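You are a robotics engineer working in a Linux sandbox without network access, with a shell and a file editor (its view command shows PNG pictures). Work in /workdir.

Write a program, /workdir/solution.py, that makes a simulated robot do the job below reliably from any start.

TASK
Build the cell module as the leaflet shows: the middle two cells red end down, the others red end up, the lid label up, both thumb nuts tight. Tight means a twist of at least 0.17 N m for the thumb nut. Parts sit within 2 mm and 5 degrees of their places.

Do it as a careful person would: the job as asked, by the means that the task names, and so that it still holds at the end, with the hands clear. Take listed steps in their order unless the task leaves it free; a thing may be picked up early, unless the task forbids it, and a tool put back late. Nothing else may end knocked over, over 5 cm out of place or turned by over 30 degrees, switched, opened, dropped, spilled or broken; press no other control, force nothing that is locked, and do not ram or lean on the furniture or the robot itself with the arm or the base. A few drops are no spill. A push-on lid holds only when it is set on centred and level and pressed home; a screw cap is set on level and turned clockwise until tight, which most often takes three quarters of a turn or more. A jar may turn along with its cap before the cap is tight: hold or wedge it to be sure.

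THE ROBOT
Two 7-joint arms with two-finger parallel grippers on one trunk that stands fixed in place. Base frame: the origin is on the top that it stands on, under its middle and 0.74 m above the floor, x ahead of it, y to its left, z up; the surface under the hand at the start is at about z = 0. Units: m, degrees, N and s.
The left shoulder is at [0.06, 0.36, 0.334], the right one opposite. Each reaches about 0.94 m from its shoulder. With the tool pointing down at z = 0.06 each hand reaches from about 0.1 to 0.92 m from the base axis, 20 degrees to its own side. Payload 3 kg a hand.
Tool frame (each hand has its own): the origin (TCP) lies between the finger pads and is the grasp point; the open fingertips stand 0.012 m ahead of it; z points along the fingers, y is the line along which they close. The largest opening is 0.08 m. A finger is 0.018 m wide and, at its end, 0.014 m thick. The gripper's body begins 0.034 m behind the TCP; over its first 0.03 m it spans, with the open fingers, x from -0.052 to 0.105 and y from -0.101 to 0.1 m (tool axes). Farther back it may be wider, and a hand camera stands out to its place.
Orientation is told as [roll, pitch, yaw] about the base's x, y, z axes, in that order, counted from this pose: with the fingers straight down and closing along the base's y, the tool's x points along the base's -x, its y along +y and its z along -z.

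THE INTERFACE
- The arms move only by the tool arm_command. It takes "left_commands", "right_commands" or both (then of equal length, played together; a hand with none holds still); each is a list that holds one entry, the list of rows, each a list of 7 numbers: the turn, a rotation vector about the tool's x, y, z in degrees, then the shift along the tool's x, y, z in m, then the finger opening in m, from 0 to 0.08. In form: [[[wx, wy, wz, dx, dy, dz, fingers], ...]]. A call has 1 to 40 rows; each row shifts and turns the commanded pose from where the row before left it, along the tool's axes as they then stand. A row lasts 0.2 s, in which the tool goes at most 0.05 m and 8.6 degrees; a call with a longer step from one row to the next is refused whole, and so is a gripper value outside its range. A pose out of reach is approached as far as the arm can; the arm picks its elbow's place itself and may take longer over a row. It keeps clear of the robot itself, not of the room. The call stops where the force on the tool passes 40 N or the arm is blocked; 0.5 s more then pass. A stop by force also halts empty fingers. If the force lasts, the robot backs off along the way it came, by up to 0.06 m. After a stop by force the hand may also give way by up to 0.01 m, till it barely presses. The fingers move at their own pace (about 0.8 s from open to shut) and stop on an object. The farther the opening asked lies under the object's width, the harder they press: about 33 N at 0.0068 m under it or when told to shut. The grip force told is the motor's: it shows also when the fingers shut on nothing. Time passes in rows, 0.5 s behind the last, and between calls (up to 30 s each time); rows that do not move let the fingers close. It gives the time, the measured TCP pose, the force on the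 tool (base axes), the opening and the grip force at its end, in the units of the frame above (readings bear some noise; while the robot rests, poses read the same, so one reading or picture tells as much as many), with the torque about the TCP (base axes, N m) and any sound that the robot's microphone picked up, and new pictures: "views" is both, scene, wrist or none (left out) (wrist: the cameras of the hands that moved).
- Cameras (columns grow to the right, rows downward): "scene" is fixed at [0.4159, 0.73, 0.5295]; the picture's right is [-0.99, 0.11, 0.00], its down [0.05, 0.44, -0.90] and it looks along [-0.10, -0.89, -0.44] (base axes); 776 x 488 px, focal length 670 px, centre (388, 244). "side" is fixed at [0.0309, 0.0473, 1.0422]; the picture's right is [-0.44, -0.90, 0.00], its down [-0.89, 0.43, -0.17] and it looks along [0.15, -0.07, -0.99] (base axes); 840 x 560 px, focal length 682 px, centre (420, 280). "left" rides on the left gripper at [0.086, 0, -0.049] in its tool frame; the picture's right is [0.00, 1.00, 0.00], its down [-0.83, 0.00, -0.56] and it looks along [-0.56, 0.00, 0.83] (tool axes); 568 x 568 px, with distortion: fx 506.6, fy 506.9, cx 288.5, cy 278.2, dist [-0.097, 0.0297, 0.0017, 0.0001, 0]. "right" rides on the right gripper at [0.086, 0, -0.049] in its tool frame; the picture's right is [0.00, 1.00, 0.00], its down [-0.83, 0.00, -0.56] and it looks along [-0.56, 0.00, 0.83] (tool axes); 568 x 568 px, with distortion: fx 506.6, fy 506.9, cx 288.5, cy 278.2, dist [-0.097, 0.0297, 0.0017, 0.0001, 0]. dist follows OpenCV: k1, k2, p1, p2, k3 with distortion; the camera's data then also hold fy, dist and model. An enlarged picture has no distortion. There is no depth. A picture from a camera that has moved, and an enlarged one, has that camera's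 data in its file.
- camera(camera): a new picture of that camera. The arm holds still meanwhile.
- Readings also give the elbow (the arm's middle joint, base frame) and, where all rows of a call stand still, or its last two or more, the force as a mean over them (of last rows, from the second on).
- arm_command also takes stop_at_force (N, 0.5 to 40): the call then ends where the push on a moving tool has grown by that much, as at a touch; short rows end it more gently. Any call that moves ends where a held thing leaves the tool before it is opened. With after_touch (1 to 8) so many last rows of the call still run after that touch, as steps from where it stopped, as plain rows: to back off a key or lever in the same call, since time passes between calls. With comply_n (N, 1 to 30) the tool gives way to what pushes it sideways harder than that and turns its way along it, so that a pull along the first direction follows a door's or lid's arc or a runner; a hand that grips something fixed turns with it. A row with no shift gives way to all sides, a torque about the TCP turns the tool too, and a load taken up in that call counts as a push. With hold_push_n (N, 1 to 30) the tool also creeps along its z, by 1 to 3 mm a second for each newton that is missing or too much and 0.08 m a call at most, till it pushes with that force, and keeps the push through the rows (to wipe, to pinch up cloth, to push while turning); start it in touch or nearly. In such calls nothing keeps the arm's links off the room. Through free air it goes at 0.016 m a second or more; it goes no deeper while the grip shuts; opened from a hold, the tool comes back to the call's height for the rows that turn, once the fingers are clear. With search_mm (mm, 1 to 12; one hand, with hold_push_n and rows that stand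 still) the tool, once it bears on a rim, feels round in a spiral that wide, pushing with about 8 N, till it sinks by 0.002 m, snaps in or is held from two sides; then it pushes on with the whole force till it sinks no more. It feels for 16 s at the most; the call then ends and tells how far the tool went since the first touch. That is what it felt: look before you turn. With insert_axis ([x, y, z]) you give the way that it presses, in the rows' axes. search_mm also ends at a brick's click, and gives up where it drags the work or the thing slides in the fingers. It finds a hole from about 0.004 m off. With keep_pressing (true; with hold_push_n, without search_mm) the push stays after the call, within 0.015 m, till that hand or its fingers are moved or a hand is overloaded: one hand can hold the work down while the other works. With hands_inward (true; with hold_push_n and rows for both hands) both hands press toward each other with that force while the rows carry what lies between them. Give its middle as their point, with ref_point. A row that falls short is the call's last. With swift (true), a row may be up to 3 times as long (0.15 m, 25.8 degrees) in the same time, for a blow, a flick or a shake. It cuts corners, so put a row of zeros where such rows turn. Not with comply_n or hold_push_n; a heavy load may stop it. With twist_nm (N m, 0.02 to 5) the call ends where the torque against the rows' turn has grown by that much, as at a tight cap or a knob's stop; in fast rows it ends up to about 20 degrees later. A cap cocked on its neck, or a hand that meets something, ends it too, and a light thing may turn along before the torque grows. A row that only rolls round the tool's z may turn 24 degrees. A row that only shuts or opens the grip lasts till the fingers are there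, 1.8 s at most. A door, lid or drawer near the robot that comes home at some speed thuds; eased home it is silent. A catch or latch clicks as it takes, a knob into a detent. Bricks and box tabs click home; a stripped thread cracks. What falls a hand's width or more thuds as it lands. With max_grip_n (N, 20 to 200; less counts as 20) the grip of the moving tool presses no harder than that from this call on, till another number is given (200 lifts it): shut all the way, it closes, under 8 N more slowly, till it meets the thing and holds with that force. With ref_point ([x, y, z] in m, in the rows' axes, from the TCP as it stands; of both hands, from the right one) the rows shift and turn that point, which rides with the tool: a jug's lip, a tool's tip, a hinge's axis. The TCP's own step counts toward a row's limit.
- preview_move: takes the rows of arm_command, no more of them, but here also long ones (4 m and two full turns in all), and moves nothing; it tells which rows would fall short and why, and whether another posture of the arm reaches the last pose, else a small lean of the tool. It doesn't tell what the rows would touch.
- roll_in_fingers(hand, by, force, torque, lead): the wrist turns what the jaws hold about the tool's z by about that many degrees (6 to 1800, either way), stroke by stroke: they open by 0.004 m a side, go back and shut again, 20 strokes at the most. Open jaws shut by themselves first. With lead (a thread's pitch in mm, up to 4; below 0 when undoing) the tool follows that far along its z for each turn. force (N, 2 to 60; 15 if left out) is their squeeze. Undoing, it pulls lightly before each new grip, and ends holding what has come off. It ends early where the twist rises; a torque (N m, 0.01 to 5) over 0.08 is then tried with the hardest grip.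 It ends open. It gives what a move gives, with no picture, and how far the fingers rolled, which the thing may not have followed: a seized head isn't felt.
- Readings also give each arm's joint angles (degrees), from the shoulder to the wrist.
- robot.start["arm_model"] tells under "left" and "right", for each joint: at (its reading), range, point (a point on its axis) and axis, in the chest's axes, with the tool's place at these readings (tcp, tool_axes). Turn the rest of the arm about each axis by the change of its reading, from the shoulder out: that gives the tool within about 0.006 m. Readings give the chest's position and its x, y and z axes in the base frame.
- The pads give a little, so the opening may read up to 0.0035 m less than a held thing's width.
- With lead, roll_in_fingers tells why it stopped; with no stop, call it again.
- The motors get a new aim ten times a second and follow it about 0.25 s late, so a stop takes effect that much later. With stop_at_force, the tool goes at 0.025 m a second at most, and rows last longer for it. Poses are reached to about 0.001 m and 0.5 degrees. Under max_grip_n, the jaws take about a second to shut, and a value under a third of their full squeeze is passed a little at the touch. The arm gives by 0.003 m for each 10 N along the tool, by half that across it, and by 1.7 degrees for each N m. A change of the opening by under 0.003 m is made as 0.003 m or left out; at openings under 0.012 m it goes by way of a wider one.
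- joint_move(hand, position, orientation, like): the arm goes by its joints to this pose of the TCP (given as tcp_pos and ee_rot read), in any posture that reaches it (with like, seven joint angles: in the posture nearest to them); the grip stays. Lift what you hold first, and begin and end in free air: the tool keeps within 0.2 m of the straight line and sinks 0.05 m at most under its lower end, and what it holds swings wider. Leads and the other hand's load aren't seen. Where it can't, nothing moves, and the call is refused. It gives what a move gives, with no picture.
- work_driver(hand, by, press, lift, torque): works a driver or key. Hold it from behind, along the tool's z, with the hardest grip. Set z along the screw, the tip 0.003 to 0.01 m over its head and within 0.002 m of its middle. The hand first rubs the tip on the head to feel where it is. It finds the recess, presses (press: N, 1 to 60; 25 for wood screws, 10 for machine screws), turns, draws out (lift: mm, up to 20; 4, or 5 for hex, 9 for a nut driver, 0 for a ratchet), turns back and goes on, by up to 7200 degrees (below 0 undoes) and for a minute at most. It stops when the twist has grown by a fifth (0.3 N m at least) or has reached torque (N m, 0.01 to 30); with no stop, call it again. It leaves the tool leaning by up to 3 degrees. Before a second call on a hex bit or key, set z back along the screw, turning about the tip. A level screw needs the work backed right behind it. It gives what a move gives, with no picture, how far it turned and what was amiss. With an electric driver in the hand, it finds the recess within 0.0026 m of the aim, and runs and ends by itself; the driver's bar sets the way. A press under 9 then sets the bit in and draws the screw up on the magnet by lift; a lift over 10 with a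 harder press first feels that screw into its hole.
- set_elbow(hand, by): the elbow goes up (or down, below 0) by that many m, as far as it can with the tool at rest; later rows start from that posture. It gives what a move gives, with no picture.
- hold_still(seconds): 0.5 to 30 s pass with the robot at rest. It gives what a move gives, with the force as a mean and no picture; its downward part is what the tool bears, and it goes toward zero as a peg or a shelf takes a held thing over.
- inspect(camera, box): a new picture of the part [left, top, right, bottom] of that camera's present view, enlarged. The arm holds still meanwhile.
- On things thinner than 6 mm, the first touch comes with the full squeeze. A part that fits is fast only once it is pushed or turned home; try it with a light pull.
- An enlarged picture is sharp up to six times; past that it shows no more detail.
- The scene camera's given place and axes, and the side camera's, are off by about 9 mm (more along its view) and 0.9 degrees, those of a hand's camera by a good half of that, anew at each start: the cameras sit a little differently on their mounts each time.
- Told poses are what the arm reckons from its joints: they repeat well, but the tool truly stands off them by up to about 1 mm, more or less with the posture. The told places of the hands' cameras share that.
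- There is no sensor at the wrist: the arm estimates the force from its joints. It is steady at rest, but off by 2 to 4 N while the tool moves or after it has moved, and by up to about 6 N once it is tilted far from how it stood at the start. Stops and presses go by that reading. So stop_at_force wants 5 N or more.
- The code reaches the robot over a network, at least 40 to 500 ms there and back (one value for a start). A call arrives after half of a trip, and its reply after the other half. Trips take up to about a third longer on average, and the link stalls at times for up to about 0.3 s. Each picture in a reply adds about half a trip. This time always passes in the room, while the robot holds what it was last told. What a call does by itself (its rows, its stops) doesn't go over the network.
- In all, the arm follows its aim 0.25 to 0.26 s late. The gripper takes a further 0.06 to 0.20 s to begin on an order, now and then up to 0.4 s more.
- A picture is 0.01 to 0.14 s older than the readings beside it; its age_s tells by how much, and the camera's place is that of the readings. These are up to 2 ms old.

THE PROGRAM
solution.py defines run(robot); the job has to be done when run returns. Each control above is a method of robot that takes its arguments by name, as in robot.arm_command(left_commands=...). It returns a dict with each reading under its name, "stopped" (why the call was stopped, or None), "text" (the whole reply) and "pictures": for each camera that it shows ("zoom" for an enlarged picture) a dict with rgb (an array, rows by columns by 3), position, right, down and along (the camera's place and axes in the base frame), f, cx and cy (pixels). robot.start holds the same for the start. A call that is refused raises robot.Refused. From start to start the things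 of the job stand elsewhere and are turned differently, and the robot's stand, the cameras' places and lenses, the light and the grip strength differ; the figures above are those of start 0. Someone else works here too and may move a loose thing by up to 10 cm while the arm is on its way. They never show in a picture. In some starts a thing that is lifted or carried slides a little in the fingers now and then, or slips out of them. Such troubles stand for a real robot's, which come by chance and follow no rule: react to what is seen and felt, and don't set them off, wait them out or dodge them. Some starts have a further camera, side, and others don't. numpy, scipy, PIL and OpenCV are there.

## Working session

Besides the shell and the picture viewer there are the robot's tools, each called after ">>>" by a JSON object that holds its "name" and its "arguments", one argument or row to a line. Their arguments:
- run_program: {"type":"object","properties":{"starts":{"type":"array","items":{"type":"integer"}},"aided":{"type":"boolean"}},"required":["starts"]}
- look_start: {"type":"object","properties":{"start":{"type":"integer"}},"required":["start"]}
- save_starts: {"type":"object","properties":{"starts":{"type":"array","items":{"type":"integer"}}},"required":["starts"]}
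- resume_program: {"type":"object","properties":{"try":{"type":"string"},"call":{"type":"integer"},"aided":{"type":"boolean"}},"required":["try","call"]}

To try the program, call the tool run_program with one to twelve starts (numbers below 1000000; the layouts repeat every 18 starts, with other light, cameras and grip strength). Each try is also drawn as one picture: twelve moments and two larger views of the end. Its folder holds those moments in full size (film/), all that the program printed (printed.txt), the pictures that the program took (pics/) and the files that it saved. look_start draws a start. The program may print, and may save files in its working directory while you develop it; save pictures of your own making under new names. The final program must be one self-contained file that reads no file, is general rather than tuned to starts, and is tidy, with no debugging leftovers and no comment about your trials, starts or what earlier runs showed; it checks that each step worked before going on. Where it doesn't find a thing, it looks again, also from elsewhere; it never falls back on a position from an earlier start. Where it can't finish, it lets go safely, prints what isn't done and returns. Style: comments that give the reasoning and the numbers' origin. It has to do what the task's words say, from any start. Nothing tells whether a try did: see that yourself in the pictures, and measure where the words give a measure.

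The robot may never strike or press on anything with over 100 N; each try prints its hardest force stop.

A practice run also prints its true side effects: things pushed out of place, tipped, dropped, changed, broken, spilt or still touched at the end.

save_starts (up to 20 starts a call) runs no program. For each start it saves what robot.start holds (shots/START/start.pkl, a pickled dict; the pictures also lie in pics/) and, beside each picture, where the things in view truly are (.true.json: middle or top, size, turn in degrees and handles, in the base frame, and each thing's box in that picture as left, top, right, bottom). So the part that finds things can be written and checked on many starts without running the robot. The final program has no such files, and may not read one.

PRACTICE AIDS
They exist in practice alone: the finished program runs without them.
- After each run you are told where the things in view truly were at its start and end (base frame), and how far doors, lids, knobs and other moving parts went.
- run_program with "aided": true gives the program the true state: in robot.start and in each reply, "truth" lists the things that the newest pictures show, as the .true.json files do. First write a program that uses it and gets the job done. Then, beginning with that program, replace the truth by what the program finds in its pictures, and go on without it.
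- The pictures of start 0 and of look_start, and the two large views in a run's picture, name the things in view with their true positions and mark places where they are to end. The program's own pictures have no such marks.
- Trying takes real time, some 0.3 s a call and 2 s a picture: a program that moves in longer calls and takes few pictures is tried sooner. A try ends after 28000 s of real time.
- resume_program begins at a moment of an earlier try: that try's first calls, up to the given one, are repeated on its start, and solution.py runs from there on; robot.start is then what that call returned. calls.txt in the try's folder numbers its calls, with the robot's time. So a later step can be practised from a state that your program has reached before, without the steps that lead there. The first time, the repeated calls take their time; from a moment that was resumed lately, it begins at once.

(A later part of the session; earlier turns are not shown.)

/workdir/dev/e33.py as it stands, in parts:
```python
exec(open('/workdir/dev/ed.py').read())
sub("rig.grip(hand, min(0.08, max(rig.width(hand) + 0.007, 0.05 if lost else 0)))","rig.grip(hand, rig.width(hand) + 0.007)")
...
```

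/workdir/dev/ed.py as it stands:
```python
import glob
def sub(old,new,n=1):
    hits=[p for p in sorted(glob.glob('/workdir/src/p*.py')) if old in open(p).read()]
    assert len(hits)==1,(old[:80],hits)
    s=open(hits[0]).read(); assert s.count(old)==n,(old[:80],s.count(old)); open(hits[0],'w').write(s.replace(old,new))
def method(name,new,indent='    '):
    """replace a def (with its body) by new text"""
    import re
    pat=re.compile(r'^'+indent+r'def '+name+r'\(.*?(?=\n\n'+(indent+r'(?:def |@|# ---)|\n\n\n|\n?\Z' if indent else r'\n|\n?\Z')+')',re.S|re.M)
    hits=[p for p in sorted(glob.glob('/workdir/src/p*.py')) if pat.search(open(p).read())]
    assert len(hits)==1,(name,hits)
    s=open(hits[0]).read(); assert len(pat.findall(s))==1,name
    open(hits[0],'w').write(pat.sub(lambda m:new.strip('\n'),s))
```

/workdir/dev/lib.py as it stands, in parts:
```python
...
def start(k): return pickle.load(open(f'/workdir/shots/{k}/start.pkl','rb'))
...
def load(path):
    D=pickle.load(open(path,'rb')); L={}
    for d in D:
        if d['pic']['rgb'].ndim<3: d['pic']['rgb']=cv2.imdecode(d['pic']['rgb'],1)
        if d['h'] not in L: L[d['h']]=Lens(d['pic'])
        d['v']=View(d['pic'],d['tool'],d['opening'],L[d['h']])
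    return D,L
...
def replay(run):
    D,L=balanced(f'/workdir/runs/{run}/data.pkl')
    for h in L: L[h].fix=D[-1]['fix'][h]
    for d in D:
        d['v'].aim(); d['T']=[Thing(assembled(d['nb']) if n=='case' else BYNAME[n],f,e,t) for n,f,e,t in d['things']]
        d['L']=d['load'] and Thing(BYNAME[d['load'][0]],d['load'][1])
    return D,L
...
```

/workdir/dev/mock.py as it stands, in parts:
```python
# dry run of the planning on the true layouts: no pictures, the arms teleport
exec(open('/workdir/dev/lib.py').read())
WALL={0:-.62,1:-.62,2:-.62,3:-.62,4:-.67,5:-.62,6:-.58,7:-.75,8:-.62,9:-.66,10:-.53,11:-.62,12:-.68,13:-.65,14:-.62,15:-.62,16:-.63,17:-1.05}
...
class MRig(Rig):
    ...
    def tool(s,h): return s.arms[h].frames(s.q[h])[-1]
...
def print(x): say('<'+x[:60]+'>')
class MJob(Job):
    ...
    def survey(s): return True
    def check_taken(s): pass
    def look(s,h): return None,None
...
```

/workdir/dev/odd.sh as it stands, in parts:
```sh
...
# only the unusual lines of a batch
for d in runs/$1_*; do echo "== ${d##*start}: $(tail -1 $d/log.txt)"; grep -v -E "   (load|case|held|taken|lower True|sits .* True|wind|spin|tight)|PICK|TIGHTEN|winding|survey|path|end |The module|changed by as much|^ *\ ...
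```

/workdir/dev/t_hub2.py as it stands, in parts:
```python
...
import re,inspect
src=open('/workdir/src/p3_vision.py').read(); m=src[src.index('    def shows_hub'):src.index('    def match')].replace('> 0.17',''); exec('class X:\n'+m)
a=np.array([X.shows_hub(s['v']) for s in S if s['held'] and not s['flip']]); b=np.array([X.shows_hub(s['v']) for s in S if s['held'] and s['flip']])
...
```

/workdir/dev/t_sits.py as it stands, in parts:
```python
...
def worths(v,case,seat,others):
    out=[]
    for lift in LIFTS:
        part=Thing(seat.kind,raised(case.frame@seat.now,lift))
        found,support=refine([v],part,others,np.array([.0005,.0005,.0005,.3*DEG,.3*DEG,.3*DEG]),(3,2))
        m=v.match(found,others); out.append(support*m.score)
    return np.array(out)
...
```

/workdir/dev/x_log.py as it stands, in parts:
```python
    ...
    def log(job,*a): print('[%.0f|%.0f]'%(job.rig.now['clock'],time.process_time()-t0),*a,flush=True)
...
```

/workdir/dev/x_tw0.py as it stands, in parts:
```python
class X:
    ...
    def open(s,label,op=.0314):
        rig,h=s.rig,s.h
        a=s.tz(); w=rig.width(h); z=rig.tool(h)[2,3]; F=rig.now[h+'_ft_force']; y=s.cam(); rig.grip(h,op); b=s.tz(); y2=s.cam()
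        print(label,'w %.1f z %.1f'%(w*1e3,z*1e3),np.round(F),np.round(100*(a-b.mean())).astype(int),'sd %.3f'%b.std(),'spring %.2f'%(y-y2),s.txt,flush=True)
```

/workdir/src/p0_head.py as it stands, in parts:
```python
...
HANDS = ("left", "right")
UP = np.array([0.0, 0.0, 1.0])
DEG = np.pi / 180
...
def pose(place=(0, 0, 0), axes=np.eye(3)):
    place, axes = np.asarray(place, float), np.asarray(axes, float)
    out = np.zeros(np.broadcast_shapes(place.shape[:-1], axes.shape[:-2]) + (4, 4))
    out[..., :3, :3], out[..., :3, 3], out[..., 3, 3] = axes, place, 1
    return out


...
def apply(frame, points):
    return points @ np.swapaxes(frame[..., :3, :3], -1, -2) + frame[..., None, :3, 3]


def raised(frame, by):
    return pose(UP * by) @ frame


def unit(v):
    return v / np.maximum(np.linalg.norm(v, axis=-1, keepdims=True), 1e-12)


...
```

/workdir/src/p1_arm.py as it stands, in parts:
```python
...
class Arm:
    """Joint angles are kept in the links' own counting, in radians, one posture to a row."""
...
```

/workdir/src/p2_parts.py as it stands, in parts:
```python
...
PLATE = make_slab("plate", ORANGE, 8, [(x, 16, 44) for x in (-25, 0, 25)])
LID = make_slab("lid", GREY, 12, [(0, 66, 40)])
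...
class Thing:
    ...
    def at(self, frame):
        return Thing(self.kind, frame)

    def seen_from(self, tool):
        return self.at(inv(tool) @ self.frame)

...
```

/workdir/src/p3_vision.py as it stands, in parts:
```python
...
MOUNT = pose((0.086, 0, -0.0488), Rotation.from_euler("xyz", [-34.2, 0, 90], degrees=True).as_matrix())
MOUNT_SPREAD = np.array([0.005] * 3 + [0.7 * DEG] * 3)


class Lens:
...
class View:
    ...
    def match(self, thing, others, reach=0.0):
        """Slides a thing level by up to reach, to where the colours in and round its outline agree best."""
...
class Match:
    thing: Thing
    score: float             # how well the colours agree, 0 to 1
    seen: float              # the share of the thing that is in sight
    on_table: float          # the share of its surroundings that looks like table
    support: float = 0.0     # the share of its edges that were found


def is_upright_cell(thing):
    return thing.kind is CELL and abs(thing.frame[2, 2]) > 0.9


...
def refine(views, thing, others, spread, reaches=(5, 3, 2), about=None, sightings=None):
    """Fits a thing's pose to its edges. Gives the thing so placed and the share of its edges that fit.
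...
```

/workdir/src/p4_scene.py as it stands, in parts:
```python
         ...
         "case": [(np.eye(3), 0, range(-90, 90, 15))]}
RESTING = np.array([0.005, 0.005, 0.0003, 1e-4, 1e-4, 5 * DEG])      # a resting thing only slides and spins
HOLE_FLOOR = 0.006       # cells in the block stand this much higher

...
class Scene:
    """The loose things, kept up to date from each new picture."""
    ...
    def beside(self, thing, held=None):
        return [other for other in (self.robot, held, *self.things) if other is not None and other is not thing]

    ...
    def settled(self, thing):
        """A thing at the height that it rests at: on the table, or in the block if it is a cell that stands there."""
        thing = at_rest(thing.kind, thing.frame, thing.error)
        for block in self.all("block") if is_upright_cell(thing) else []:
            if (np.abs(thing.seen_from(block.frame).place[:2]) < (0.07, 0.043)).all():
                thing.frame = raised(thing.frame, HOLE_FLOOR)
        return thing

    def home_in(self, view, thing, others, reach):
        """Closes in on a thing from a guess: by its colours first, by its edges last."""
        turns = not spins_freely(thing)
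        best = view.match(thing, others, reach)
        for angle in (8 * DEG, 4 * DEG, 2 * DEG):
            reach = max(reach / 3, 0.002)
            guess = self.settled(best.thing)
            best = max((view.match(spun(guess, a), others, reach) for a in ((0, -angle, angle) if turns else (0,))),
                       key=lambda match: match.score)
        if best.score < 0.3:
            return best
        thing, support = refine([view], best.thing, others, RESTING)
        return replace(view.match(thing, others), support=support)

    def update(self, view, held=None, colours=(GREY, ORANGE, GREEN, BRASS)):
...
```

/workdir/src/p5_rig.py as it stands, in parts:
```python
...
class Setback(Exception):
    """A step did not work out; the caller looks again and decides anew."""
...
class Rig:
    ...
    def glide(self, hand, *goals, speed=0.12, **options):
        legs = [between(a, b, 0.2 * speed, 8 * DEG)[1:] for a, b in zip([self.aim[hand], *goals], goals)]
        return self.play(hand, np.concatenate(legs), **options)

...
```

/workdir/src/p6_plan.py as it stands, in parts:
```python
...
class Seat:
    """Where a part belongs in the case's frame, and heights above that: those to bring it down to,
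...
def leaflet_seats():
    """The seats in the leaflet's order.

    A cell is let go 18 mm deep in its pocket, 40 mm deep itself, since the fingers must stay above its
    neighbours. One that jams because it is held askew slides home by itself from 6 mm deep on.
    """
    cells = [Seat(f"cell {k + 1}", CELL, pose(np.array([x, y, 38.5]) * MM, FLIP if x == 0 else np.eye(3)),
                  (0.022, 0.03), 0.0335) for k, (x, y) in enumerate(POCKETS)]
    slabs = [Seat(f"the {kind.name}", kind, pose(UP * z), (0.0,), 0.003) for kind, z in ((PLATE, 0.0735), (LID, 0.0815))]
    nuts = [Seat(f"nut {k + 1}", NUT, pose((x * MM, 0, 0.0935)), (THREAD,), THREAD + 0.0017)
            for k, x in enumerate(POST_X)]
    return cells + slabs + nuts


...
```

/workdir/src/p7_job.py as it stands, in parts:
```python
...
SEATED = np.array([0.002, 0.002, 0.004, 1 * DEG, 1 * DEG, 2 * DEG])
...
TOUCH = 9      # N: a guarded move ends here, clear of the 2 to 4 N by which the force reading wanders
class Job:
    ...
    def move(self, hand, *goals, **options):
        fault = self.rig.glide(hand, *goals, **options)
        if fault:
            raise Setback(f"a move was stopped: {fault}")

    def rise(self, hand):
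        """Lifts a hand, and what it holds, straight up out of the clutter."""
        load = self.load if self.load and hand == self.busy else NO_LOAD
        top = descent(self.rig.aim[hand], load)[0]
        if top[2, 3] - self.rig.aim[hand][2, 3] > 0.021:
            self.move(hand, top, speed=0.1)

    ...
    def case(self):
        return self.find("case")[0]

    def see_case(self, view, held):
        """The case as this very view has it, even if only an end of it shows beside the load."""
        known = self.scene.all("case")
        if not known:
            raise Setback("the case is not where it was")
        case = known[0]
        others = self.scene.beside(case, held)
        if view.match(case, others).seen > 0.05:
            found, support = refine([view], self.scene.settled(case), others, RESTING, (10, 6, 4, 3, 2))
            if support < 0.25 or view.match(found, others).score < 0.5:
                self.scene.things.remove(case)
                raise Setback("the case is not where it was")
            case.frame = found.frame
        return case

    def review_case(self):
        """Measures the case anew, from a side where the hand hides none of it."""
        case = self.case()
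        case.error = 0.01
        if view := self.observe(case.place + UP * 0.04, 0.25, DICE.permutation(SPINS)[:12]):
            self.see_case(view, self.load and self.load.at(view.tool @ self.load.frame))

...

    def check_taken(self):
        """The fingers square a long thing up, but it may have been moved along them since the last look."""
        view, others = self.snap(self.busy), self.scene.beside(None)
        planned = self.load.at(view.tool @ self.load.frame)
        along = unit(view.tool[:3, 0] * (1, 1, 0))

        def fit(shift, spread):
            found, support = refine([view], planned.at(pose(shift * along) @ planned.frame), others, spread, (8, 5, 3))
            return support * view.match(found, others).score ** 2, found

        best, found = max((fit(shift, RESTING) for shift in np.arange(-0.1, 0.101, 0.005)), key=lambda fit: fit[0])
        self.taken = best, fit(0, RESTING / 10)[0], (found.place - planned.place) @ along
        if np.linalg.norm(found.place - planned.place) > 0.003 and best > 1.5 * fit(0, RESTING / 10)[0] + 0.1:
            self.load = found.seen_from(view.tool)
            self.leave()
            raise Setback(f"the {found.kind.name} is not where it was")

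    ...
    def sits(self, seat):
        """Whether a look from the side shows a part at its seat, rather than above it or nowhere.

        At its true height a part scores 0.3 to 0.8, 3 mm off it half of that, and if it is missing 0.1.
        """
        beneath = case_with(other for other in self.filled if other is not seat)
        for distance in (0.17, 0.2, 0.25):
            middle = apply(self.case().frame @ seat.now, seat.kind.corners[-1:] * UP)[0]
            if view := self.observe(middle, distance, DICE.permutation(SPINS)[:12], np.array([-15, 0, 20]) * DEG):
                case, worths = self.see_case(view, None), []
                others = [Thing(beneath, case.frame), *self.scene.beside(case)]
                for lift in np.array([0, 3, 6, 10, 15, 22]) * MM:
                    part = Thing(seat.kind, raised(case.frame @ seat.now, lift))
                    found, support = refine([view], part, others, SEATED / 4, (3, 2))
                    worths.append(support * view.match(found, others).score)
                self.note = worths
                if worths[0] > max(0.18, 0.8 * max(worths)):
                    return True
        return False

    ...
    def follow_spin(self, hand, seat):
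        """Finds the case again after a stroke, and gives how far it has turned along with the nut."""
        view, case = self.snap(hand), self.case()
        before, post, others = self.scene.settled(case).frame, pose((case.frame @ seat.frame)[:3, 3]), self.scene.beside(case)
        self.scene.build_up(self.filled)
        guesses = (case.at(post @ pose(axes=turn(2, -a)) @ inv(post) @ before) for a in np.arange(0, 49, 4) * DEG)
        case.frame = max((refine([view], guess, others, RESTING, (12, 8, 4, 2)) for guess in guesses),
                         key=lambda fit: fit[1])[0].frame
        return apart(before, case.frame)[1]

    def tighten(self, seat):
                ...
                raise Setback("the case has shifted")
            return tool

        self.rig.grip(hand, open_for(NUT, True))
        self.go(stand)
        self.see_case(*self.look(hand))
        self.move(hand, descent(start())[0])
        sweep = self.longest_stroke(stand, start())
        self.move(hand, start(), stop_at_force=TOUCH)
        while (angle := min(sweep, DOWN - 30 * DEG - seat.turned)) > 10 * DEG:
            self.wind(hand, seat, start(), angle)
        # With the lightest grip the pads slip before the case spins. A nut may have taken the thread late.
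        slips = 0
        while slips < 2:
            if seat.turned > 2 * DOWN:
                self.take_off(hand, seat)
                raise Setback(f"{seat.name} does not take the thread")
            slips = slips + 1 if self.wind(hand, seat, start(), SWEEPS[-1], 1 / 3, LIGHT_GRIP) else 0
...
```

View /workdir/v/m.png

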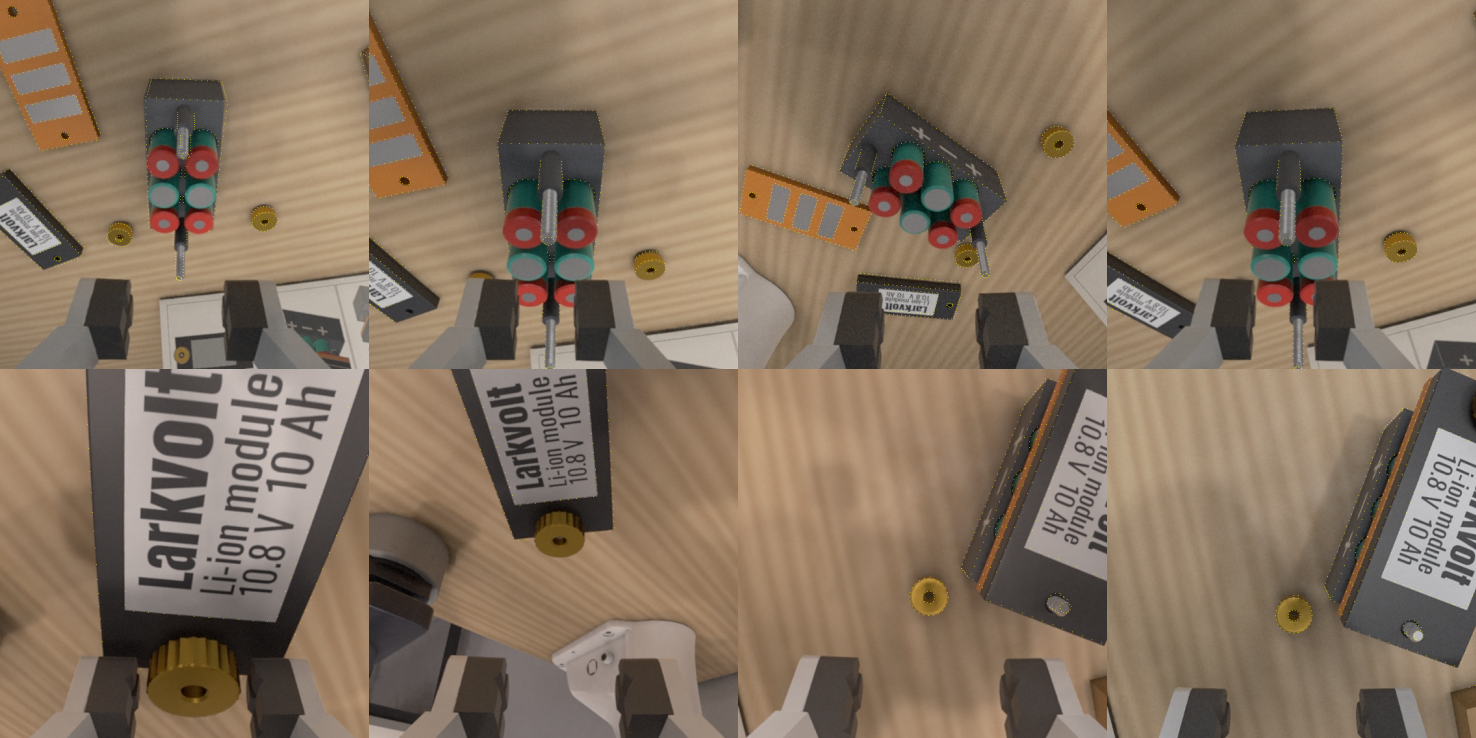

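```bash
cd /workdir; export OMP_NUM_THREADS=1 OPENBLAS_NUM_THREADS=1; cat > /tmp/e.py <<'E'
exec(open('/workdir/dev/ed.py').read())
sub('''    support: float = 0.0     # the share of its edges that were found
''','''    support: float = 0.0     # the share of its edges that were found

    @property
    def worth(self):
        return self.support * self.score ** 2
''')
s=open('/workdir/src/p3_vision.py').read()
s+='''

def fitted(view, guess, others, spread=RESTING, reaches=(5, 3, 2)):
    """Fits a guess to the edges in one view, and tells how well edges and colours then agree."""
    thing, support = refine([view], guess, others, spread, reaches)
    return replace(view.match(thing, others), support=support)


def worthiest(matches):
    return max(matches, key=lambda match: match.worth)
'''
s=s.replace('''MOUNT_SPREAD = np.array([0.005] * 3 + [0.7 * DEG] * 3)
''','''MOUNT_SPREAD = np.array([0.005] * 3 + [0.7 * DEG] * 3)
RESTING = np.array([0.005, 0.005, 0.0003, 1e-4, 1e-4, 5 * DEG])      # a resting thing only slides and spins
''')
open('/workdir/src/p3_vision.py','w').write(s)
s=open('/workdir/src/p4_scene.py').read()
s=s.replace('''RESTING = np.array([0.005, 0.005, 0.0003, 1e-4, 1e-4, 5 * DEG])      # a resting thing only slides and spins
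''','')
open('/workdir/src/p4_scene.py','w').write(s)
sub('''        thing, support = refine([view], best.thing, others, RESTING)
        return replace(view.match(thing, others), support=support)
''','''        # Colours can lead astray beside something of the same colour, so the guess keeps its chance.
        return worthiest(fitted(view, guess, others) for guess in (best.thing, self.settled(thing)))
''')
method('check_taken','''
    def check_taken(self):
        """The fingers square a long thing up, but it may have been moved along them since the last look."""
        view, others = self.snap(self.busy), self.scene.beside(None)
        planned = self.load.at(view.tool @ self.load.frame)
        along = unit(view.tool[:3, 0] * (1, 1, 0))
        ends = (view.tool[:3, 3] - apply(planned.frame, planned.kind.corners)) @ along
        best = worthiest(fitted(view, planned.at(pose(shift * along) @ planned.frame), others, RESTING, (8, 5, 3))
                         for shift in np.arange(ends.min(), ends.max(), 0.005))
        unmoved = fitted(view, planned, others, RESTING / 10, (8, 5, 3))
        self.taken = best.worth, unmoved.worth, (best.thing.place - planned.place) @ along
        if np.linalg.norm(best.thing.place - planned.place) > 0.003 and best.worth > 1.5 * unmoved.worth + 0.1:
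            self.load = best.thing.seen_from(view.tool)
            self.leave()
            raise Setback(f"the {planned.kind.name} is not where it was")
''')
sub('''            found, support = refine([view], self.scene.settled(case), others, RESTING, (10, 6, 4, 3, 2))
            if support < 0.25 or view.match(found, others).score < 0.5:
                self.scene.things.remove(case)
                raise Setback("the case is not where it was")
            case.frame = found.frame
''','''            found = fitted(view, self.scene.settled(case), others, RESTING, (10, 6, 4, 3, 2))
            if found.support < 0.25 or found.score < 0.5:
                self.scene.things.remove(case)
                raise Setback("the case is not where it was")
            case.frame = found.thing.frame
''')
sub('''                    part = Thing(seat.kind, raised(case.frame @ seat.now, lift))
                    found, support = refine([view], part, others, SEATED / 4, (3, 2))
                    worths.append(support * view.match(found, others).score)
''','''                    part = Thing(seat.kind, raised(case.frame @ seat.now, lift))
                    found = fitted(view, part, others, SEATED / 4, (3, 2))
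                    worths.append(found.support * found.score)
''')
sub('''        self.move(hand, start(), stop_at_force=TOUCH)
''','''        if self.rig.glide(hand, start(), stop_at_force=TOUCH):
            self.rise(hand)
            self.review_case()
            raise Setback(f"the fingers met something on the way to {seat.name}")
''')
sub('''        before, post, others = self.scene.settled(case).frame, pose((case.frame @ seat.frame)[:3, 3]), self.scene.beside(case)
''','''        before, others = self.scene.settled(case).frame, self.scene.beside(case)
        post = pose((case.frame @ seat.frame)[:3, 3])
''')
sub('''    slabs = [Seat(f"the {kind.name}", kind, pose(UP * z), (0.0,), 0.003) for kind, z in ((PLATE, 0.0735), (LID, 0.0815))]
''','''    slabs = [Seat(f"the {kind.name}", kind, pose(UP * z), (0.0,), 0.003)
             for kind, z in ((PLATE, 0.0735), (LID, 0.0815))]
''')
E
python3 /tmp/e.py; cat > dev/t_taken.py <<'E'
exec(open('/workdir/dev/lib.py').read())
import re
arms={h:Arm(h,start(0)) for h in HANDS}
class J(Job):
    def __init__(s): pass
    def snap(s,h): return s.v
    def leave(s): pass
for run in sys.argv[1:]:
    ks=[int(m) for m in re.findall(r'taken .* #(\d+)',open(f'/workdir/runs/{run}/log.txt').read())]
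    if not ks: continue
    D,L=replay(run); o=[]
    for k in ks:
        d=D[k]; j=J(); j.v=d['v']; j.busy=d['h']; j.load=d['L']; j.scene=Scene(arms,None); j.scene.things=d['T']
        try: j.check_taken(); x=''
        except Setback: x=' ALARM'
        o.append('%s %.2f %.2f %.0f%s'%(d['L'].kind.name,*j.taken[:2],j.taken[2]*1e3,x))
    print(run,' | '.join(o))
E
(python3 dev/t_taken.py $(ls runs | grep ^032 | head -6) & python3 dev/t_taken.py $(ls runs | grep ^032 | tail -6); wait); cat dev/mock.py | head -30
```

```text
032_start72 plate 0.59 0.56 -0 | lid 0.17 0.47 2
032_start73 plate 0.43 0.41 -0 | lid 0.33 0.32 0
032_start74 plate 0.68 0.61 -0 | lid 0.25 0.45 2
032_start75 plate 0.39 0.50 -0 | lid 0.25 0.32 -0
032_start78 plate 0.52 0.45 -0 | lid 0.20 0.52 2
032_start80 plate 0.60 0.53 -0 | lid 0.51 0.38 -0
032_start55 cell 0.42 0.41 2 | plate 0.56 0.46 1 | lid 0.44 0.39 0
032_start61 plate 0.34 0.26 0 | plate 0.46 0.49 0 | lid 0.56 0.39 -1 | lid 0.22 0.37 1
032_start63 plate 0.56 0.50 0 | lid 0.45 0.46 0
032_start67 plate 0.19 0.25 -51 | lid 0.19 0.39 1
032_start68 plate 0.58 0.50 -0 | lid 0.36 0.43 0
032_start70 plate 0.71 0.59 -0 | lid 0.17 0.51 6
# dry run of the planning on the true layouts: no pictures, the arms teleport
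exec(open('/workdir/dev/lib.py').read())
WALL={0:-.62,1:-.62,2:-.62,3:-.62,4:-.67,5:-.62,6:-.58,7:-.75,8:-.62,9:-.66,10:-.53,11:-.62,12:-.68,13:-.65,14:-.62,15:-.62,16:-.63,17:-1.05}
class MRoom:
    def __init__(s,k):
        t=[t for t in truth(k) if t['name']=='leaflet'][0]
        F=pose(t['centre'][:2]+[0],turn(2,(t['yaw']+90)*DEG))@pose((-.0965,0,0),turn(1,30*DEG))
        s.solids=[box((0,-.22,0),(.14,.22,.32),.008,F),box((.68,-3,-1),(3,3,3),.015),box((-3,-3,-1),(3,WALL[k],3),.015),box((-3,.62,-1),(3,3,3),.015)]
        P=np.stack(np.meshgrid(np.arange(0,.68,.01),np.arange(-1.1,.7,.01),[0],indexing='ij'),-1).reshape(-1,3)
        s.points=P[least_gap(s.solids,P[:,None],np.zeros(1))>.05]
class MRig(Rig):
    def __init__(s,st):
        s.arms={h:Arm(h,st) for h in HANDS}; s.q={h:PARKS[0].copy() for h in HANDS}; s.aim={h:s.tool(h) for h in HANDS}; s.opening=dict.fromkeys(HANDS,.08); s.n=0
    def tool(s,h): return s.arms[h].frames(s.q[h])[-1]
    def joints(s,h): return s.q[h]
    def width(s,h): return s.opening[h] or (s.job.load.kind.width if s.job.load else NUT.width)
    def rest(s): pass
    def reaches(s,h,p): return True

    def play(s,h,poses,**k):
        for p in poses: s.q[h]=s.arms[h].follow(s.q[h][None],p)[0]
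        s.aim[h]=p
        if s.arms[h].slack(s.q[h])<0: say('LIMIT')
    def swing(s,h,path):
        s.q[h]=path[-1]; s.aim[h]=s.tool(h); s.n+=len(path)-1
OUT=[]
def say(x): OUT.append(x)
_p=print
def print(x): say('<'+x[:60]+'>')
class MJob(Job):
```

```bash
cd /workdir; export OMP_NUM_THREADS=1 OPENBLAS_NUM_THREADS=1; python3 - <<'E'
exec(open('/workdir/dev/ed.py').read())
sub("np.arange(ends.min(), ends.max(), 0.005)","np.arange(ends.min(), ends.max(), 0.002)")
E
time (python3 dev/t_taken.py $(ls runs | grep ^032 | head -6) & python3 dev/t_taken.py $(ls runs | grep ^032 | tail -6); wait)
sed -i 's/|changed by as much|/|\\\\[.stopped.*changed by as much|/' dev/odd.sh; cat dev/odd.sh; dev/odd.sh 032 100 | grep -A8 "== 63"
```

```text
032_start72 plate 0.59 0.56 -0 | lid 0.52 0.47 0
032_start73 plate 0.50 0.41 -0 | lid 0.33 0.32 0
032_start74 plate 0.70 0.61 -0 | lid 0.38 0.45 -0
032_start75 plate 0.39 0.50 -0 | lid 0.36 0.32 -0
032_start78 plate 0.59 0.45 -0 | lid 0.44 0.52 0
032_start80 plate 0.53 0.53 0 | lid 0.51 0.38 -0
032_start55 cell 0.45 0.41 2 | plate 0.56 0.46 1 | lid 0.44 0.39 0
032_start61 plate 0.36 0.26 0 | plate 0.46 0.49 0 | lid 0.56 0.39 -1 | lid 0.38 0.37 -0
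032_start63 plate 0.60 0.50 0 | lid 0.45 0.46 0
032_start67 plate 0.59 0.25 0 | lid 0.43 0.39 -0
032_start68 plate 0.59 0.50 -0 | lid 0.40 0.43 0
032_start70 plate 0.71 0.59 -0 | lid 0.59 0.51 -0
#!/bin/bash
# only the unusual lines of a batch
for d in runs/$1_*; do echo "== ${d##*start}: $(tail -1 $d/log.txt)"; grep -v -E "   (load|case|held|taken|lower True|sits .* True|wind|spin|tight)|PICK|TIGHTEN|winding|survey|path|end |The module|\\[.stopped.*changed by as much|^ *\['stopped in row|^ +it fell" $d/log.txt | sed 's/; the commanded pose is now the measured one//; s/; trying again//; s/a move was stopped: stopped//' | cut -c1-${2:-130} | uniq -c | sed 's/^ *1 //; s/^ *//'; done
== 63: [868|94] end 68
the plate: the plate is not in the fingers
[372|61] DROP plate tool (263.6,-172.1,14.3) from (265.6,-187.1,-0.4) now (261.0,-90.0,4.0) t0
4 nut 2:  in row 2 (right hand): the force on the tool changed by as much as was asked; the commanded 
nut 2: nut 2 is not between the fingers
nut 2: the case is not where it was
== 67: [832|102] end 58
== 68: [810|86] end 58
== 70: [810|80] end 61
real	0m15.948s
user	0m27.118s
sys	0m1.079s
```

```bash
cd /workdir; ls -t dev | head -70 | tr '\n' ' '; ls runs | tr '\n' ' ' | cut -c1-2500; grep -l twist_nm dev/* bak/*/* 2>/dev/null
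```

```text
odd.sh t_taken.py t_a.py t_case3.py t_case2.py t_case.py lg.sh mock.py x_log.py e33.py e32.py t63.py t55c.py t55b.py e31.py t_hub3.py t_hub2.py e30.py t_hub.py nuts.pkl mk_nuts.py t69b.py t69.py t55.py m8.py t_flip.py m7.py m6.py x_b2.py m5.py m4.py x_tw2.py x_tw1.py x_res.py x_h1.py x_tw0.py t_yaw.py v2.py t_l5.py t_l4.py v1.py e1.py t_sits.py t_base.py x_base.py m3.py m2.py m1.py t_load3.py ed.py t_load2.py t_self4.py t_self3.py t_self2.py t_self.py x_self.py t_gap.py t_load.py lib.py t_det.py t_room.py t_dbg.py t_lab.py t_nut.py t_zoom.py t_plot.py col.npy t_col.py fix.pkl t_cal.py 002_start0 003_start3 004_start3 005_start3 006_start3 007_start3 008_start11 009_start0 009_start1 009_start10 009_start17 009_start7 009_start8 010_start3 011_start12 011_start13 011_start3 011_start4 011_start7 011_start9 012_start0 012_start1 012_start12 012_start15 012_start3 012_start7 013_start0 013_start1 013_start12 013_start15 013_start17 013_start3 013_start7 013_start9 014_start3 015_start12 016_start18 016_start19 016_start20 016_start21 016_start24 016_start25 016_start26 016_start27 016_start29 016_start30 016_start33 016_start35 017_start24 018_start24 019_start24 020_start24 021_start24 022_start24 023_start24 024_start24 025_start24 026_start24 027_start30 028_start36 028_start37 028_start38 028_start39 028_start40 028_start41 028_start42 028_start43 028_start44 028_start48 028_start51 028_start53 029_start45 029_start46 029_start47 029_start49 029_start50 029_start52 029_start54 029_start55 029_start56 029_start62 029_start66 029_start69 030_start56 031_start55 031_start56 031_start57 031_start58 031_start59 031_start60 031_start61 031_start63 031_start64 031_start65 031_start69 031_start71 032_start55 032_start61 032_start63 032_start67 032_start68 032_start70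 032_start72 032_start73 032_start74 032_start75 032_start78 032_start80 
bak/src_010/p7_job.py
bak/src_012/p7_job.py
bak/src_025_helper/p7_job.py
```

```bash
cd /workdir; grep -h -A0 -E "wind p0.[123]|spin|tight grip" runs/032_start{61,80,78}/log.txt | cut -c1-130 | grep -v "g1[789] " | head -60; grep -h "tight grip" runs/03[12]*/log.txt | awk '{print $4}' | sort -n | tr '\n' ' '
```

```text
[714|85]   wind p0.33 g20 slide 1.8 sum 2322 case (-40.0, [0.184, -0.08]) rel [(100.0, 133.0)]
[715|85]   spin 1.0
[724|85]   wind p0.33 g25 slide 1.5 sum 2362 case (-40.0, [0.184, -0.081]) rel [(100.0, 136.0)]
[726|86]   spin 0.2
[735|86]   wind p0.20 g26 slide 1.7 sum 2402 case (-41.0, [0.184, -0.081]) rel [(100.0, 137.0)]
[737|86]   spin 0.8
[746|86]   wind p0.15 g26 slide 1.3 sum 2442 case (-42.0, [0.183, -0.081]) rel [(100.0, 138.0)]
[747|86]   spin 0.8
[756|87]   wind p0.15 g25 slide 1.1 sum 2482 case (-42.0, [0.183, -0.081]) rel [(100.0, 139.0)]
[758|87]   spin 0.2
[767|87]   wind p0.10 g25 slide 0.9 sum 2522 case (-42.0, [0.183, -0.081]) rel [(100.0, 140.0)]
[769|87]   spin 0.0
[778|87]   wind p0.10 g25 slide 0.4 sum 2562 case (-42.0, [0.183, -0.081]) rel [(100.0, 141.0)]
[780|88]   spin 0.3
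[782|88]   tight grip 25 sum 2562 case (-42.0, [0.183, -0.081]) rel [(100.0, 141.0)]
--
[978|97]   wind p0.33 g20 slide 1.2 sum 2226 case (-43.0, [0.184, -0.082]) rel [(100.0, 46.0), (100.0, 141.0)]
[996|97]   wind p0.33 g20 slide 1.9 sum 2322 case (-44.0, [0.184, -0.082]) rel [(100.0, 51.0), (100.0, 141.0)]
[998|98]   spin 1.2
[1007|98]   wind p0.33 g25 slide 1.9 sum 2362 case (-44.0, [0.185, -0.082]) rel [(100.0, 58.0), (100.0, 141.0)]
[1009|99]   spin 0.6
[1018|99]   wind p0.20 g25 slide 1.2 sum 2402 case (-44.0, [0.185, -0.082]) rel [(100.0, 61.0), (100.0, 141.0)]
[1020|99]   spin 0.1
[1028|99]   wind p0.15 g25 slide 0.9 sum 2442 case (-45.0, [0.185, -0.082]) rel [(100.0, 60.0), (100.0, 141.0)]
[1030|100]   spin 0.1
[1039|100]   wind p0.15 g25 slide 1.1 sum 2482 case (-45.0, [0.185, -0.082]) rel [(100.0, 62.0), (100.0, 141.0)]
[1041|100]   spin 0.9
[1050|100]   wind p0.10 g25 slide 0.7 sum 2522 case (-46.0, [0.186, -0.081]) rel [(100.0, 62.0), (100.0, 141.0)]
[1052|101]   spin 0.8
[1060|101]   wind p0.10 g26 slide 0.6 sum 2562 case (-47.0, [0.186, -0.081]) rel [(100.0, 62.0), (100.0, 141.0)]
[1062|101]   spin 1.1
[1064|101]   tight grip 26 sum 2562 case (-47.0, [0.186, -0.081]) rel [(100.0, 62.0), (100.0, 141.0)]
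--
[750|86]   spin 0.7
[762|86]   wind p0.33 g36 slide 2.4 sum 2362 case (-1.0, [0.27, -0.011]) rel [(100.0, 13.0)]
[764|86]   spin 0.1
[766|87]   tight grip 36 sum 2362 case (-1.0, [0.27, -0.011]) rel [(100.0, 13.0)]
--
[1006|101]   spin 1.6
[1017|102]   wind p0.33 g36 slide 1.3 sum 2362 case (-3.0, [0.27, -0.009]) rel [(100.0, 179.0), (100.0, 13.0)]
[1019|102]   spin 0.1
[1029|102]   wind p0.20 g36 slide 1.2 sum 2402 case (-6.0, [0.269, -0.007]) rel [(100.0, 2.0), (100.0, 14.0)]
[1031|103]   spin 3.6
[1041|103]   wind p0.15 g36 slide 0.8 sum 2442 case (-14.0, [0.27, 0.001]) rel [(100.0, 3.0), (100.0, 14.0)]
[1043|103]   spin 8.3
[1046|103]   tight grip 36 sum 2442 case (-14.0, [0.27, 0.001]) rel [(100.0, 3.0), (100.0, 14.0)]
--
[757|97]   wind p0.33 g20 slide 1.2 sum 2226 case (-86.0, [0.246, 0.082]) rel [(100.0, 165.0)]
[777|97]   wind p0.33 g20 slide 2.1 sum 2322 case (-86.0, [0.247, 0.082]) rel [(100.0, 168.0)]
[779|98]   spin 0.4
[789|98]   wind p0.33 g25 slide 2.3 sum 2362 case (-86.0, [0.247, 0.083]) rel [(100.0, 173.0)]
[791|98]   spin 0.2
[800|98]   wind p0.20 g25 slide 1.5 sum 2402 case (-86.0, [0.247, 0.083]) rel [(100.0, 173.0)]
[802|98]   spin 0.1
[812|98]   wind p0.15 g25 slide 0.7 sum 2442 case (-86.0, [0.247, 0.083]) rel [(100.0, 174.0)]
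[814|99]   spin 0.0
[824|99]   wind p0.15 g24 slide 1.1 sum 2482 case (-94.0, [0.24, 0.082]) rel [(100.0, 175.0)]
[826|99]   spin 8.4
[828|99]   tight grip 24 sum 2482 case (-94.0, [0.24, 0.082]) rel [(100.0, 175.0)]
--
22 22 24 25 25 26 26 26 28 29 30 30 30 30 30 31 32 32 32 32 32 32 32 33 34 34 35 35 36 36 36 36 36 36 37 37 38 39 42 42 42 42 44 44 44 44 
```

```bash
cd /workdir; cat dev/x_res.py | cut -c1-220; cat dev/x_tw2.py | cut -c1-220; for r in 018 019 020 021 022 023 024 025 026; do echo "== $r $(ls runs/${r}_start24 | tr '\n' ' ')"; done; grep -l roll_in runs/*/solution.py
```

```text
_run2=run
def run(robot):
    if 'left' not in robot.start['pictures']:
        robot.start['pictures']={h:robot.camera(camera=h)['pictures'][h] for h in HANDS}
    _run2(robot)


def run(robot):
    rig=Rig(robot); h='right'; rig.opening[h]=.0314; S=[rig.aim[h]]; off=[None]
    def cam():
        T=robot.camera(camera=h)['truth']
        c=[t for t in T if t['name'] in('cell case','module lid')]; n=[t for t in T if t['name']=='thumb nut' and .09<t['centre'][2]<.11]
        p=np.array(n[0]['centre'][:2]+[.111])
        if off[0] is None: off[0]=(S[0][:3,3]-p)*(1,1,0); print('off',off[0])
        S[0]=pose(p+off[0],S[0][:3,:3])
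        return 'c%.0f n(%.0f,%.0f) r%.0f'%(c[0]['yaw'],p[0]*1e3,p[1]*1e3,(c[0]['yaw']-n[0]['yaw'])%180)
    print(cam())
    def stroke(n,ang,press,feed,step=16):
        print('ang',ang,'press',press,'feed',feed)
        for k in range(n):
            rig.glide(h,S[0]); rig.grip(h,0); rig.glide(h,raised(S[0],-press*1e-3)); z=rig.tool(h)[2,3]; F=rig.now[h+'_ft_force'][2]
            rig.roll(h,ang*DEG,feed*1e-3,step*DEG); z2=rig.tool(h)[2,3]; F2=rig.now[h+'_ft_force'][2]; rig.grip(h,.0314); rig.glide(h,S[0])
            print('  F%.0f>%.0f z%.1f>%.1f'%(F,F2,z*1e3,z2*1e3),cam(),flush=True)
    stroke(6,24,-2.5,0)
    stroke(4,40,3,2)
    stroke(4,40,1.5,1.5)
    stroke(4,40,1.5,1.5,8)
    stroke(4,40,.7,.7)
== 018 calls.txt film film.png pics printed.txt solution.py 
== 019 calls.txt film film.png pics printed.txt solution.py 
== 020 calls.txt film film.png pics printed.txt solution.py 
== 021 calls.txt data.pkl film film.png log.txt printed.txt solution.py 
== 022 calls.txt data.pkl film film.png log.txt printed.txt solution.py 
== 023 calls.txt data.pkl film film.png log.txt pics printed.txt solution.py 
== 024 calls.txt film film.png pics printed.txt solution.py 
== 025 calls.txt film film.png pics printed.txt r_0.png r_a.png r_b.png r_c.png r_d.png r_e.png s_0.png s_a.png s_b.png s_c.png s_d.png s_e.png solution.py 
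== 026 calls.txt film film.png pics printed.txt solution.py 
runs/004_start3/solution.py
runs/005_start3/solution.py
runs/018_start24/solution.py
```

```bash
cd /workdir; for r in 005_start3 018_start24; do echo "=== $r"; awk '/^def run/{c++} c' runs/$r/solution.py | tail -40 | cut -c1-200; head -c 3500 runs/$r/printed.txt; done
```

```text
=== 005_start3
        b.grip(h,0.0,max_grip_n=30)
        b.go(h,[c[0],c[1],.19])
        P=C+Rc@[*pk,0]
        b.go(h,P+[0,0,.19],yawR(cy+90))
        b.quiet=i>0
        b.fine(h,P+[0,0,.112],yawR(cy+90))
        b.quiet=True
        b.go(h,P+[0,0,.088],step=.005,stop_at_force=8)
        b.grip(h,.028)
        b.go(h,P+[0,0,.15])
    b.tell('case')
    for c,gy,th in(((.21016,-.2520),64.93-180,.008),((.35788,-.2428),76.34-180,.012)):
        b.go(h,[*c,.17],yawR(gy),o=.08,rest=2); b.sync(h)
        b.fine(h,np.array([*c,.03]),yawR(gy))
        b.quiet=False
        b.go(h,[*c,.0135],rest=1,views='wrist')
        b.grip(h,0.0,max_grip_n=30)
        b.go(h,[*c,.15],views='wrist')
        b.go(h,C+[0,0,.15],yawR(cy))
        b.fine(h,C+[0,0,.119],yawR(cy)); robot.camera(camera=h)
        b.go(h,C+[0,0,.0735+.0135+(0.008 if th>.01 else 0)-.001],step=.003,stop_at_force=8,views='wrist')
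        b.grip(h,.07)
        b.go(h,C+[0,0,.16],views='wrist')
        b.tell('case'); b.tell('plate'); b.tell('lid'); b.quiet=True
    for c,sx in(((.2794,.0928),1),((.4291,.0113),-1)):
        b.go(h,[*c,.17],yawR(-45),o=.05,rest=2); b.sync(h)
        b.fine(h,np.array([*c,.03]),yawR(-45))
        b.quiet=False
        b.go(h,[*c,.0135],rest=1,views='wrist')
        b.grip(h,0.0,max_grip_n=20)
        b.go(h,[*c,.15],views='wrist')
        P=C+Rc@[sx*.049,0,0]
        b.go(h,P+[0,0,.15],yawR(-45))
        b.fine(h,P+[0,0,.119],yawR(-45)); robot.camera(camera=h)
        b.go(h,P+[0,0,.112],step=.001,stop_at_force=5,views='wrist')
        for k in range(3):
            b.last=robot.roll_in_fingers(hand=h,by=1440,lead=1.0,torque=.25); b.show(h,'roll'); b.sync(h)
            b.tell('nut'); b.tell('case')
        b.open[h]=.04
        b.go(h,P+[0,0,.16],views='wrist'); b.quiet=True
(go err [0.1 0.6 0.6],[0.2726,-0.0538,0.1126],[-0.1,-0.2,-1.3],F,[-1.1,1.4,-1.5],T,[-0.15,-0.27,-0.1],o,0.0205,28.4,t,18.4,[])
(go err [-0.4 -0.2  0.3],[0.2721,-0.0546,0.1123],[0.0,0.3,-1.3],F,[-0.5,1.5,-1.0],T,[-0.14,-0.15,-0.01],o,0.0205,28.7,t,19.8,[])
(go err [ 0.7 -0.5  0.1],[0.2732,-0.0549,0.1121],[-0.1,-0.2,-1.3],F,[-0.9,1.6,-1.0],T,[-0.18,-0.17,-0.11],o,0.0205,28.5,t,21.4,[])
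(go err [-0.1  0.8 -0.3],[0.2724,-0.0536,0.1117],[0.3,0.1,-1.3],F,[-0.9,0.9,-2.1],T,[0.0,-0.25,-0.19],o,0.0205,28.2,t,23.0,[])
    {'name': 'cell case', 'centre': [0.284, -0.054, 0.051], 'size': [0.116, 0.054, 0.103], 'yaw': -90.0, 'tilt': 0, 'foot_top_z': [0.0, 0.103]}
(go err [ 10.1  27.9 151.3],[0.2203,-0.2241,0.1648],[-0.1,-0.1,-96.4],F,[-1.3,0.1,0.2],T,[0.24,-0.26,-0.25],o,0.08,0.1,t,131.7,[])
(grip,[0.2203,-0.2241,0.1648],[-0.1,-0.1,-96.4],F,[-1.3,0.2,0.1],T,[0.21,-0.26,-0.25],o,0.0,24.5,t,135.3,[])
(go err [  9.6  27.1 151.7],[0.2198,-0.2249,0.3017],[-0.1,-0.2,-96.4],F,[-0.8,0.6,-0.2],T,[0.15,-0.19,-0.34],o,0.0,25.2,t,137.1,[])
(go err [  9.6  27.7 151.2],[0.2946,-0.027,0.3012],[0.1,-0.2,-91.5],F,[-1.5,0.8,-0.7],T,[-0.05,-0.32,-0.22],o,0.0,25.2,t,139.4,[])
(go err [ 10.2  27.1 151.6],[0.2952,-0.0276,0.2706],[0.0,0.0,-91.5],F,[-0.1,1.1,-0.1],T,[0.03,-0.07,0.12],o,0.0,25.2,t,140.9,[])
(go err [-0.1  0.4  0.4],[0.2849,-0.0543,0.1194],[0.1,0.3,-91.1],F,[-1.6,0.5,0.1],T,[0.12,-0.15,-0.01],o,0.0,24.5,t,143.0,[])
(go err [-0.1  0.6  0.3],[0.2849,-0.0541,0.1193],[0.1,-0.2,-91.1],F,[-1.5,0.8,-0.1],T,[0.07,-0.16,0.05],o,0.0,25.4,t,144.5,[])
(go err [ 0.7 -0.4 -1. ],[0.2857,-0.0551,0.118],[0.1,-0.2,-91.6],F,[-0.6,0.7,0.1],T,[0.01,-0.11,0.07],o,0.0,24.9,t,146.0,[])
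(go err [-0.2 -0.4  0.5],[0.2848,-0.0551,0.0865],[0.1,-0.2,-91.6],F,[-0.3,-0.8,0.9],T,[0.24,0.0,0.01],o,0.0,24.9,t,149.8,[])
(grip,[0.2847,-0.0551,0.0865],[0.1,-0.2,-91.6],F,[-0.2,-0.7,0.9],T,[0.22,-0.01,0.01],o,0.0704,0.0,t,151.7,[])
(go err [-0.6 -0.4  0.5],[0.2844,-0.0551,0.1605],[0.1,-0.3,-91.6],F,[-0.1,0.7,0.9],T,[0.11,-0.23,-0.17],o,0.0704,0.1,t,153.0,[])
    {'name': 'cell case', 'centre': [0.284, -0.054, 0.051], 'size': [0.116, 0.054, 0.103], 'yaw': -90.0, 'tilt': 0, 'foot_top_z': [0.0, 0.103]}
    {'name': 'contact plate', 'centre': [0.21, -0.252, 0.004], 'size': [0.116, 0.054, 0.008], 'yaw': 65.0, 'tilt': 0, 'foot_top_z': [0.0, 0.008]}
    {'name': 'module lid', 'centre': [0.358, -0.243, 0.006], 'size': [0.116, 0.054, 0.012], 'yaw': 76.0, 'tilt': 0, 'foot_top_z': [0.0, 0.012]}
(go err [ 0.4  0.2 -0.3],[0.3583,-0.2426,0.0132],[0.0,0.0,-103.7],F,[-0.6,0.1,0.1],T,[0.17,-0.09,-0.2],o,0.08,0.1,t,165.6,[])
(grip,[0.3583,-0.2427,0.0133],[0.0,0.0,-103.7],F,[-0.5,0.0,0.1],T,[0.13,-0.07,-0.19],o,0.0533,28.5,t,167.9,[])
(go err [0.2 0.5 0. ],[0.3581,-0.2423,0.15],[0.0,0.0,-103.7],F,[-0.6,0.9,-1.2],T,[-0.01,-0.09,-0.11],o,0.0533,28.1,t,169.6,[])
(go err [-0.1  0.  -0.7],[0.2849,-0.0547,0.1493],[0.2,0.1,-91.3],F,[-1.1,0.8,-0.6],T,[0.11,-0.26,-0.11],o,0.0533,29.1,t,172.0,[])
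(go err [ 0.5 -0.3 -0.5],[0.2855,-0.055,0.1185],[0.0,-0.1,-91.4],F,[-0.4,1.7,0.3],T,[-0.25,-0.15,-0.26],o,0.0533,29.1,t,173.6,[])
(go err [-0.4  0.9  0.1],[0.2846,-0.0538,0.1191],[0.0,0.0,-91.4],F,[0.0,0.6,-0.3],T,[-0.13,-0.09,-0.32],o,0.0533,28.9,t,175.1,[])
(go err [ 0.5 -0.2  0. ],[0.2855,-0.0549,0.119],[0.0,-0.1,-90.9],F,[-0.2,0.7,-0.9],T,[-0.11,-0.06,-0.26],o,0.0533,28.9,t,176.7,[])
(go err [-0.4  0.  -0.1],[0.2846,-0.0547,0.1189],[0.0,0.0,-91.4],F,[-0.3,1.1,-0.8],T,[-0.15,-0.08,-0.28],o,0.0533,28.3,t,178.2,[])
(go err [-0.6 -0.3=== 018_start24
    for stage in (job.build, lambda: job.insist(job.withdraw, "clearing the hands")):
        try:
            stage()
        except GiveUp as reason:
            print(f"Giving up: {reason}.")
    left = [seat.name for seat in job.seats if seat not in job.done]
    print(f"Not done: {', '.join(left)}." if left else "The module is built and both nuts are tight.")


class X:
    def __init__(s,robot,h):
        s.r=robot; s.rig=Rig(robot); s.h=h; s.rig.opening[h]=.0314
    def cam(s):
        r=s.r.camera(camera=s.h); p=r['pictures'][s.h]; T=r['truth']
        c=[t for t in T if t['name']=='cell case']; n=[t for t in T if t['name']=='thumb nut' and .09<t['centre'][2]<.11]
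        s.txt='case %s rel %s'%(c and (c[0]['yaw'],c[0]['centre'][:2]),[(c[0]['yaw']-t['yaw'])%360 for t in n] if c else [t['yaw'] for t in n])
        return np.arctan2(p['right'][1],p['right'][0])/DEG
    def tz(s,n=4):
        out=[s.rig.twist(s.h)]
        for _ in range(n): s.rig.rest(); out.append(s.rig.twist(s.h))
        return np.array(out)
    def open(s,label,op=.0314):
        rig,h=s.rig,s.h
        a=s.tz(); w=rig.width(h); z=rig.tool(h)[2,3]; F=rig.now[h+'_ft_force']; y=s.cam(); rig.grip(h,op); b=s.tz(); y2=s.cam()
        print(label,'w %.1f z %.1f'%(w*1e3,z*1e3),np.round(F),np.round(100*(a-b.mean())).astype(int),'sd %.3f'%b.std(),'spring %.2f'%(y-y2),s.txt,flush=True)
def extra(t): return [l for l in t.split('\n') if not l.startswith(('left','right','chest','clock','head','stops so far'))]
def run(robot):
    x=X(robot,'right'); rig=x.rig; h='right'; S=rig.aim[h]
    def F(): rig.rest(); return '%.1f/%.1f'%(rig.tool(h)[2,3]*1e3,rig.now[h+'_ft_force'][2])
    rig.glide(h,raised(S,-.003)); rig.grip(h,0); out=[F()]
    for k in range(8):
        rig.glide(h,raised(S,-.003+.001*(k+1))); out.append(F())
    rig.grip(h,.0314); print('up',out,F())
    rig.glide(h,raised(S,.002)); rig.grip(h,0); out=[F()]
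    for k in range(8):
        rig.glide(h,raised(S,.002-.001*(k+1))); out.append(F())
    rig.grip(h,.0314); print('down',out,F())
    rig.glide(h,raised(S,-.003))
    for tq in (.17,.25,.4):
        r=rig.now=robot.roll_in_fingers(hand=h,by=180,force=60,torque=tq,lead=1); x.cam(); print('roll',tq,extra(r['text']),r['stopped'],x.txt,r['clock'],r[h+'_tcp_pos'],r[h+'_ee_rot'],r[h+'_opening']
up ['109.0/-0.5', '109.0/-0.5', '109.3/-2.7', '110.6/-1.1', '110.8/-2.6', '112.1/-6.5', '113.1/-6.9', '114.4/-7.4', '114.4/-7.2'] 114.3/-0.5
down ['114.2/-0.4', '114.2/1.3', '114.2/3.8', '114.2/6.1', '114.1/8.5', '113.6/9.4', '112.8/10.4', '112.8/12.8', '112.7/15.1'] 112.8/-0.8
roll 0.17 ['fingers rolled: 180.0', 'strokes: 2'] None case (-90.0, [0.25, 0.084]) rel [77.0] 1078.5 [0.253, 0.1347, 0.1086] [-0.2, 0.1, 45.2] 0.0381
roll 0.25 ['fingers rolled: 180.0', 'strokes: 3'] None case [] rel [165.0] 1099.5 [0.2503, 0.1323, 0.1082] [-0.1, -0.1, 44.9] 0.0381
roll 0.4 ['fingers rolled: 180.0', 'strokes: 3'] None case [] rel [159.0] 1119.6 [0.2552, 0.1297, 0.1086] [-0.1, 0.0, 44.9] 0.0384
```

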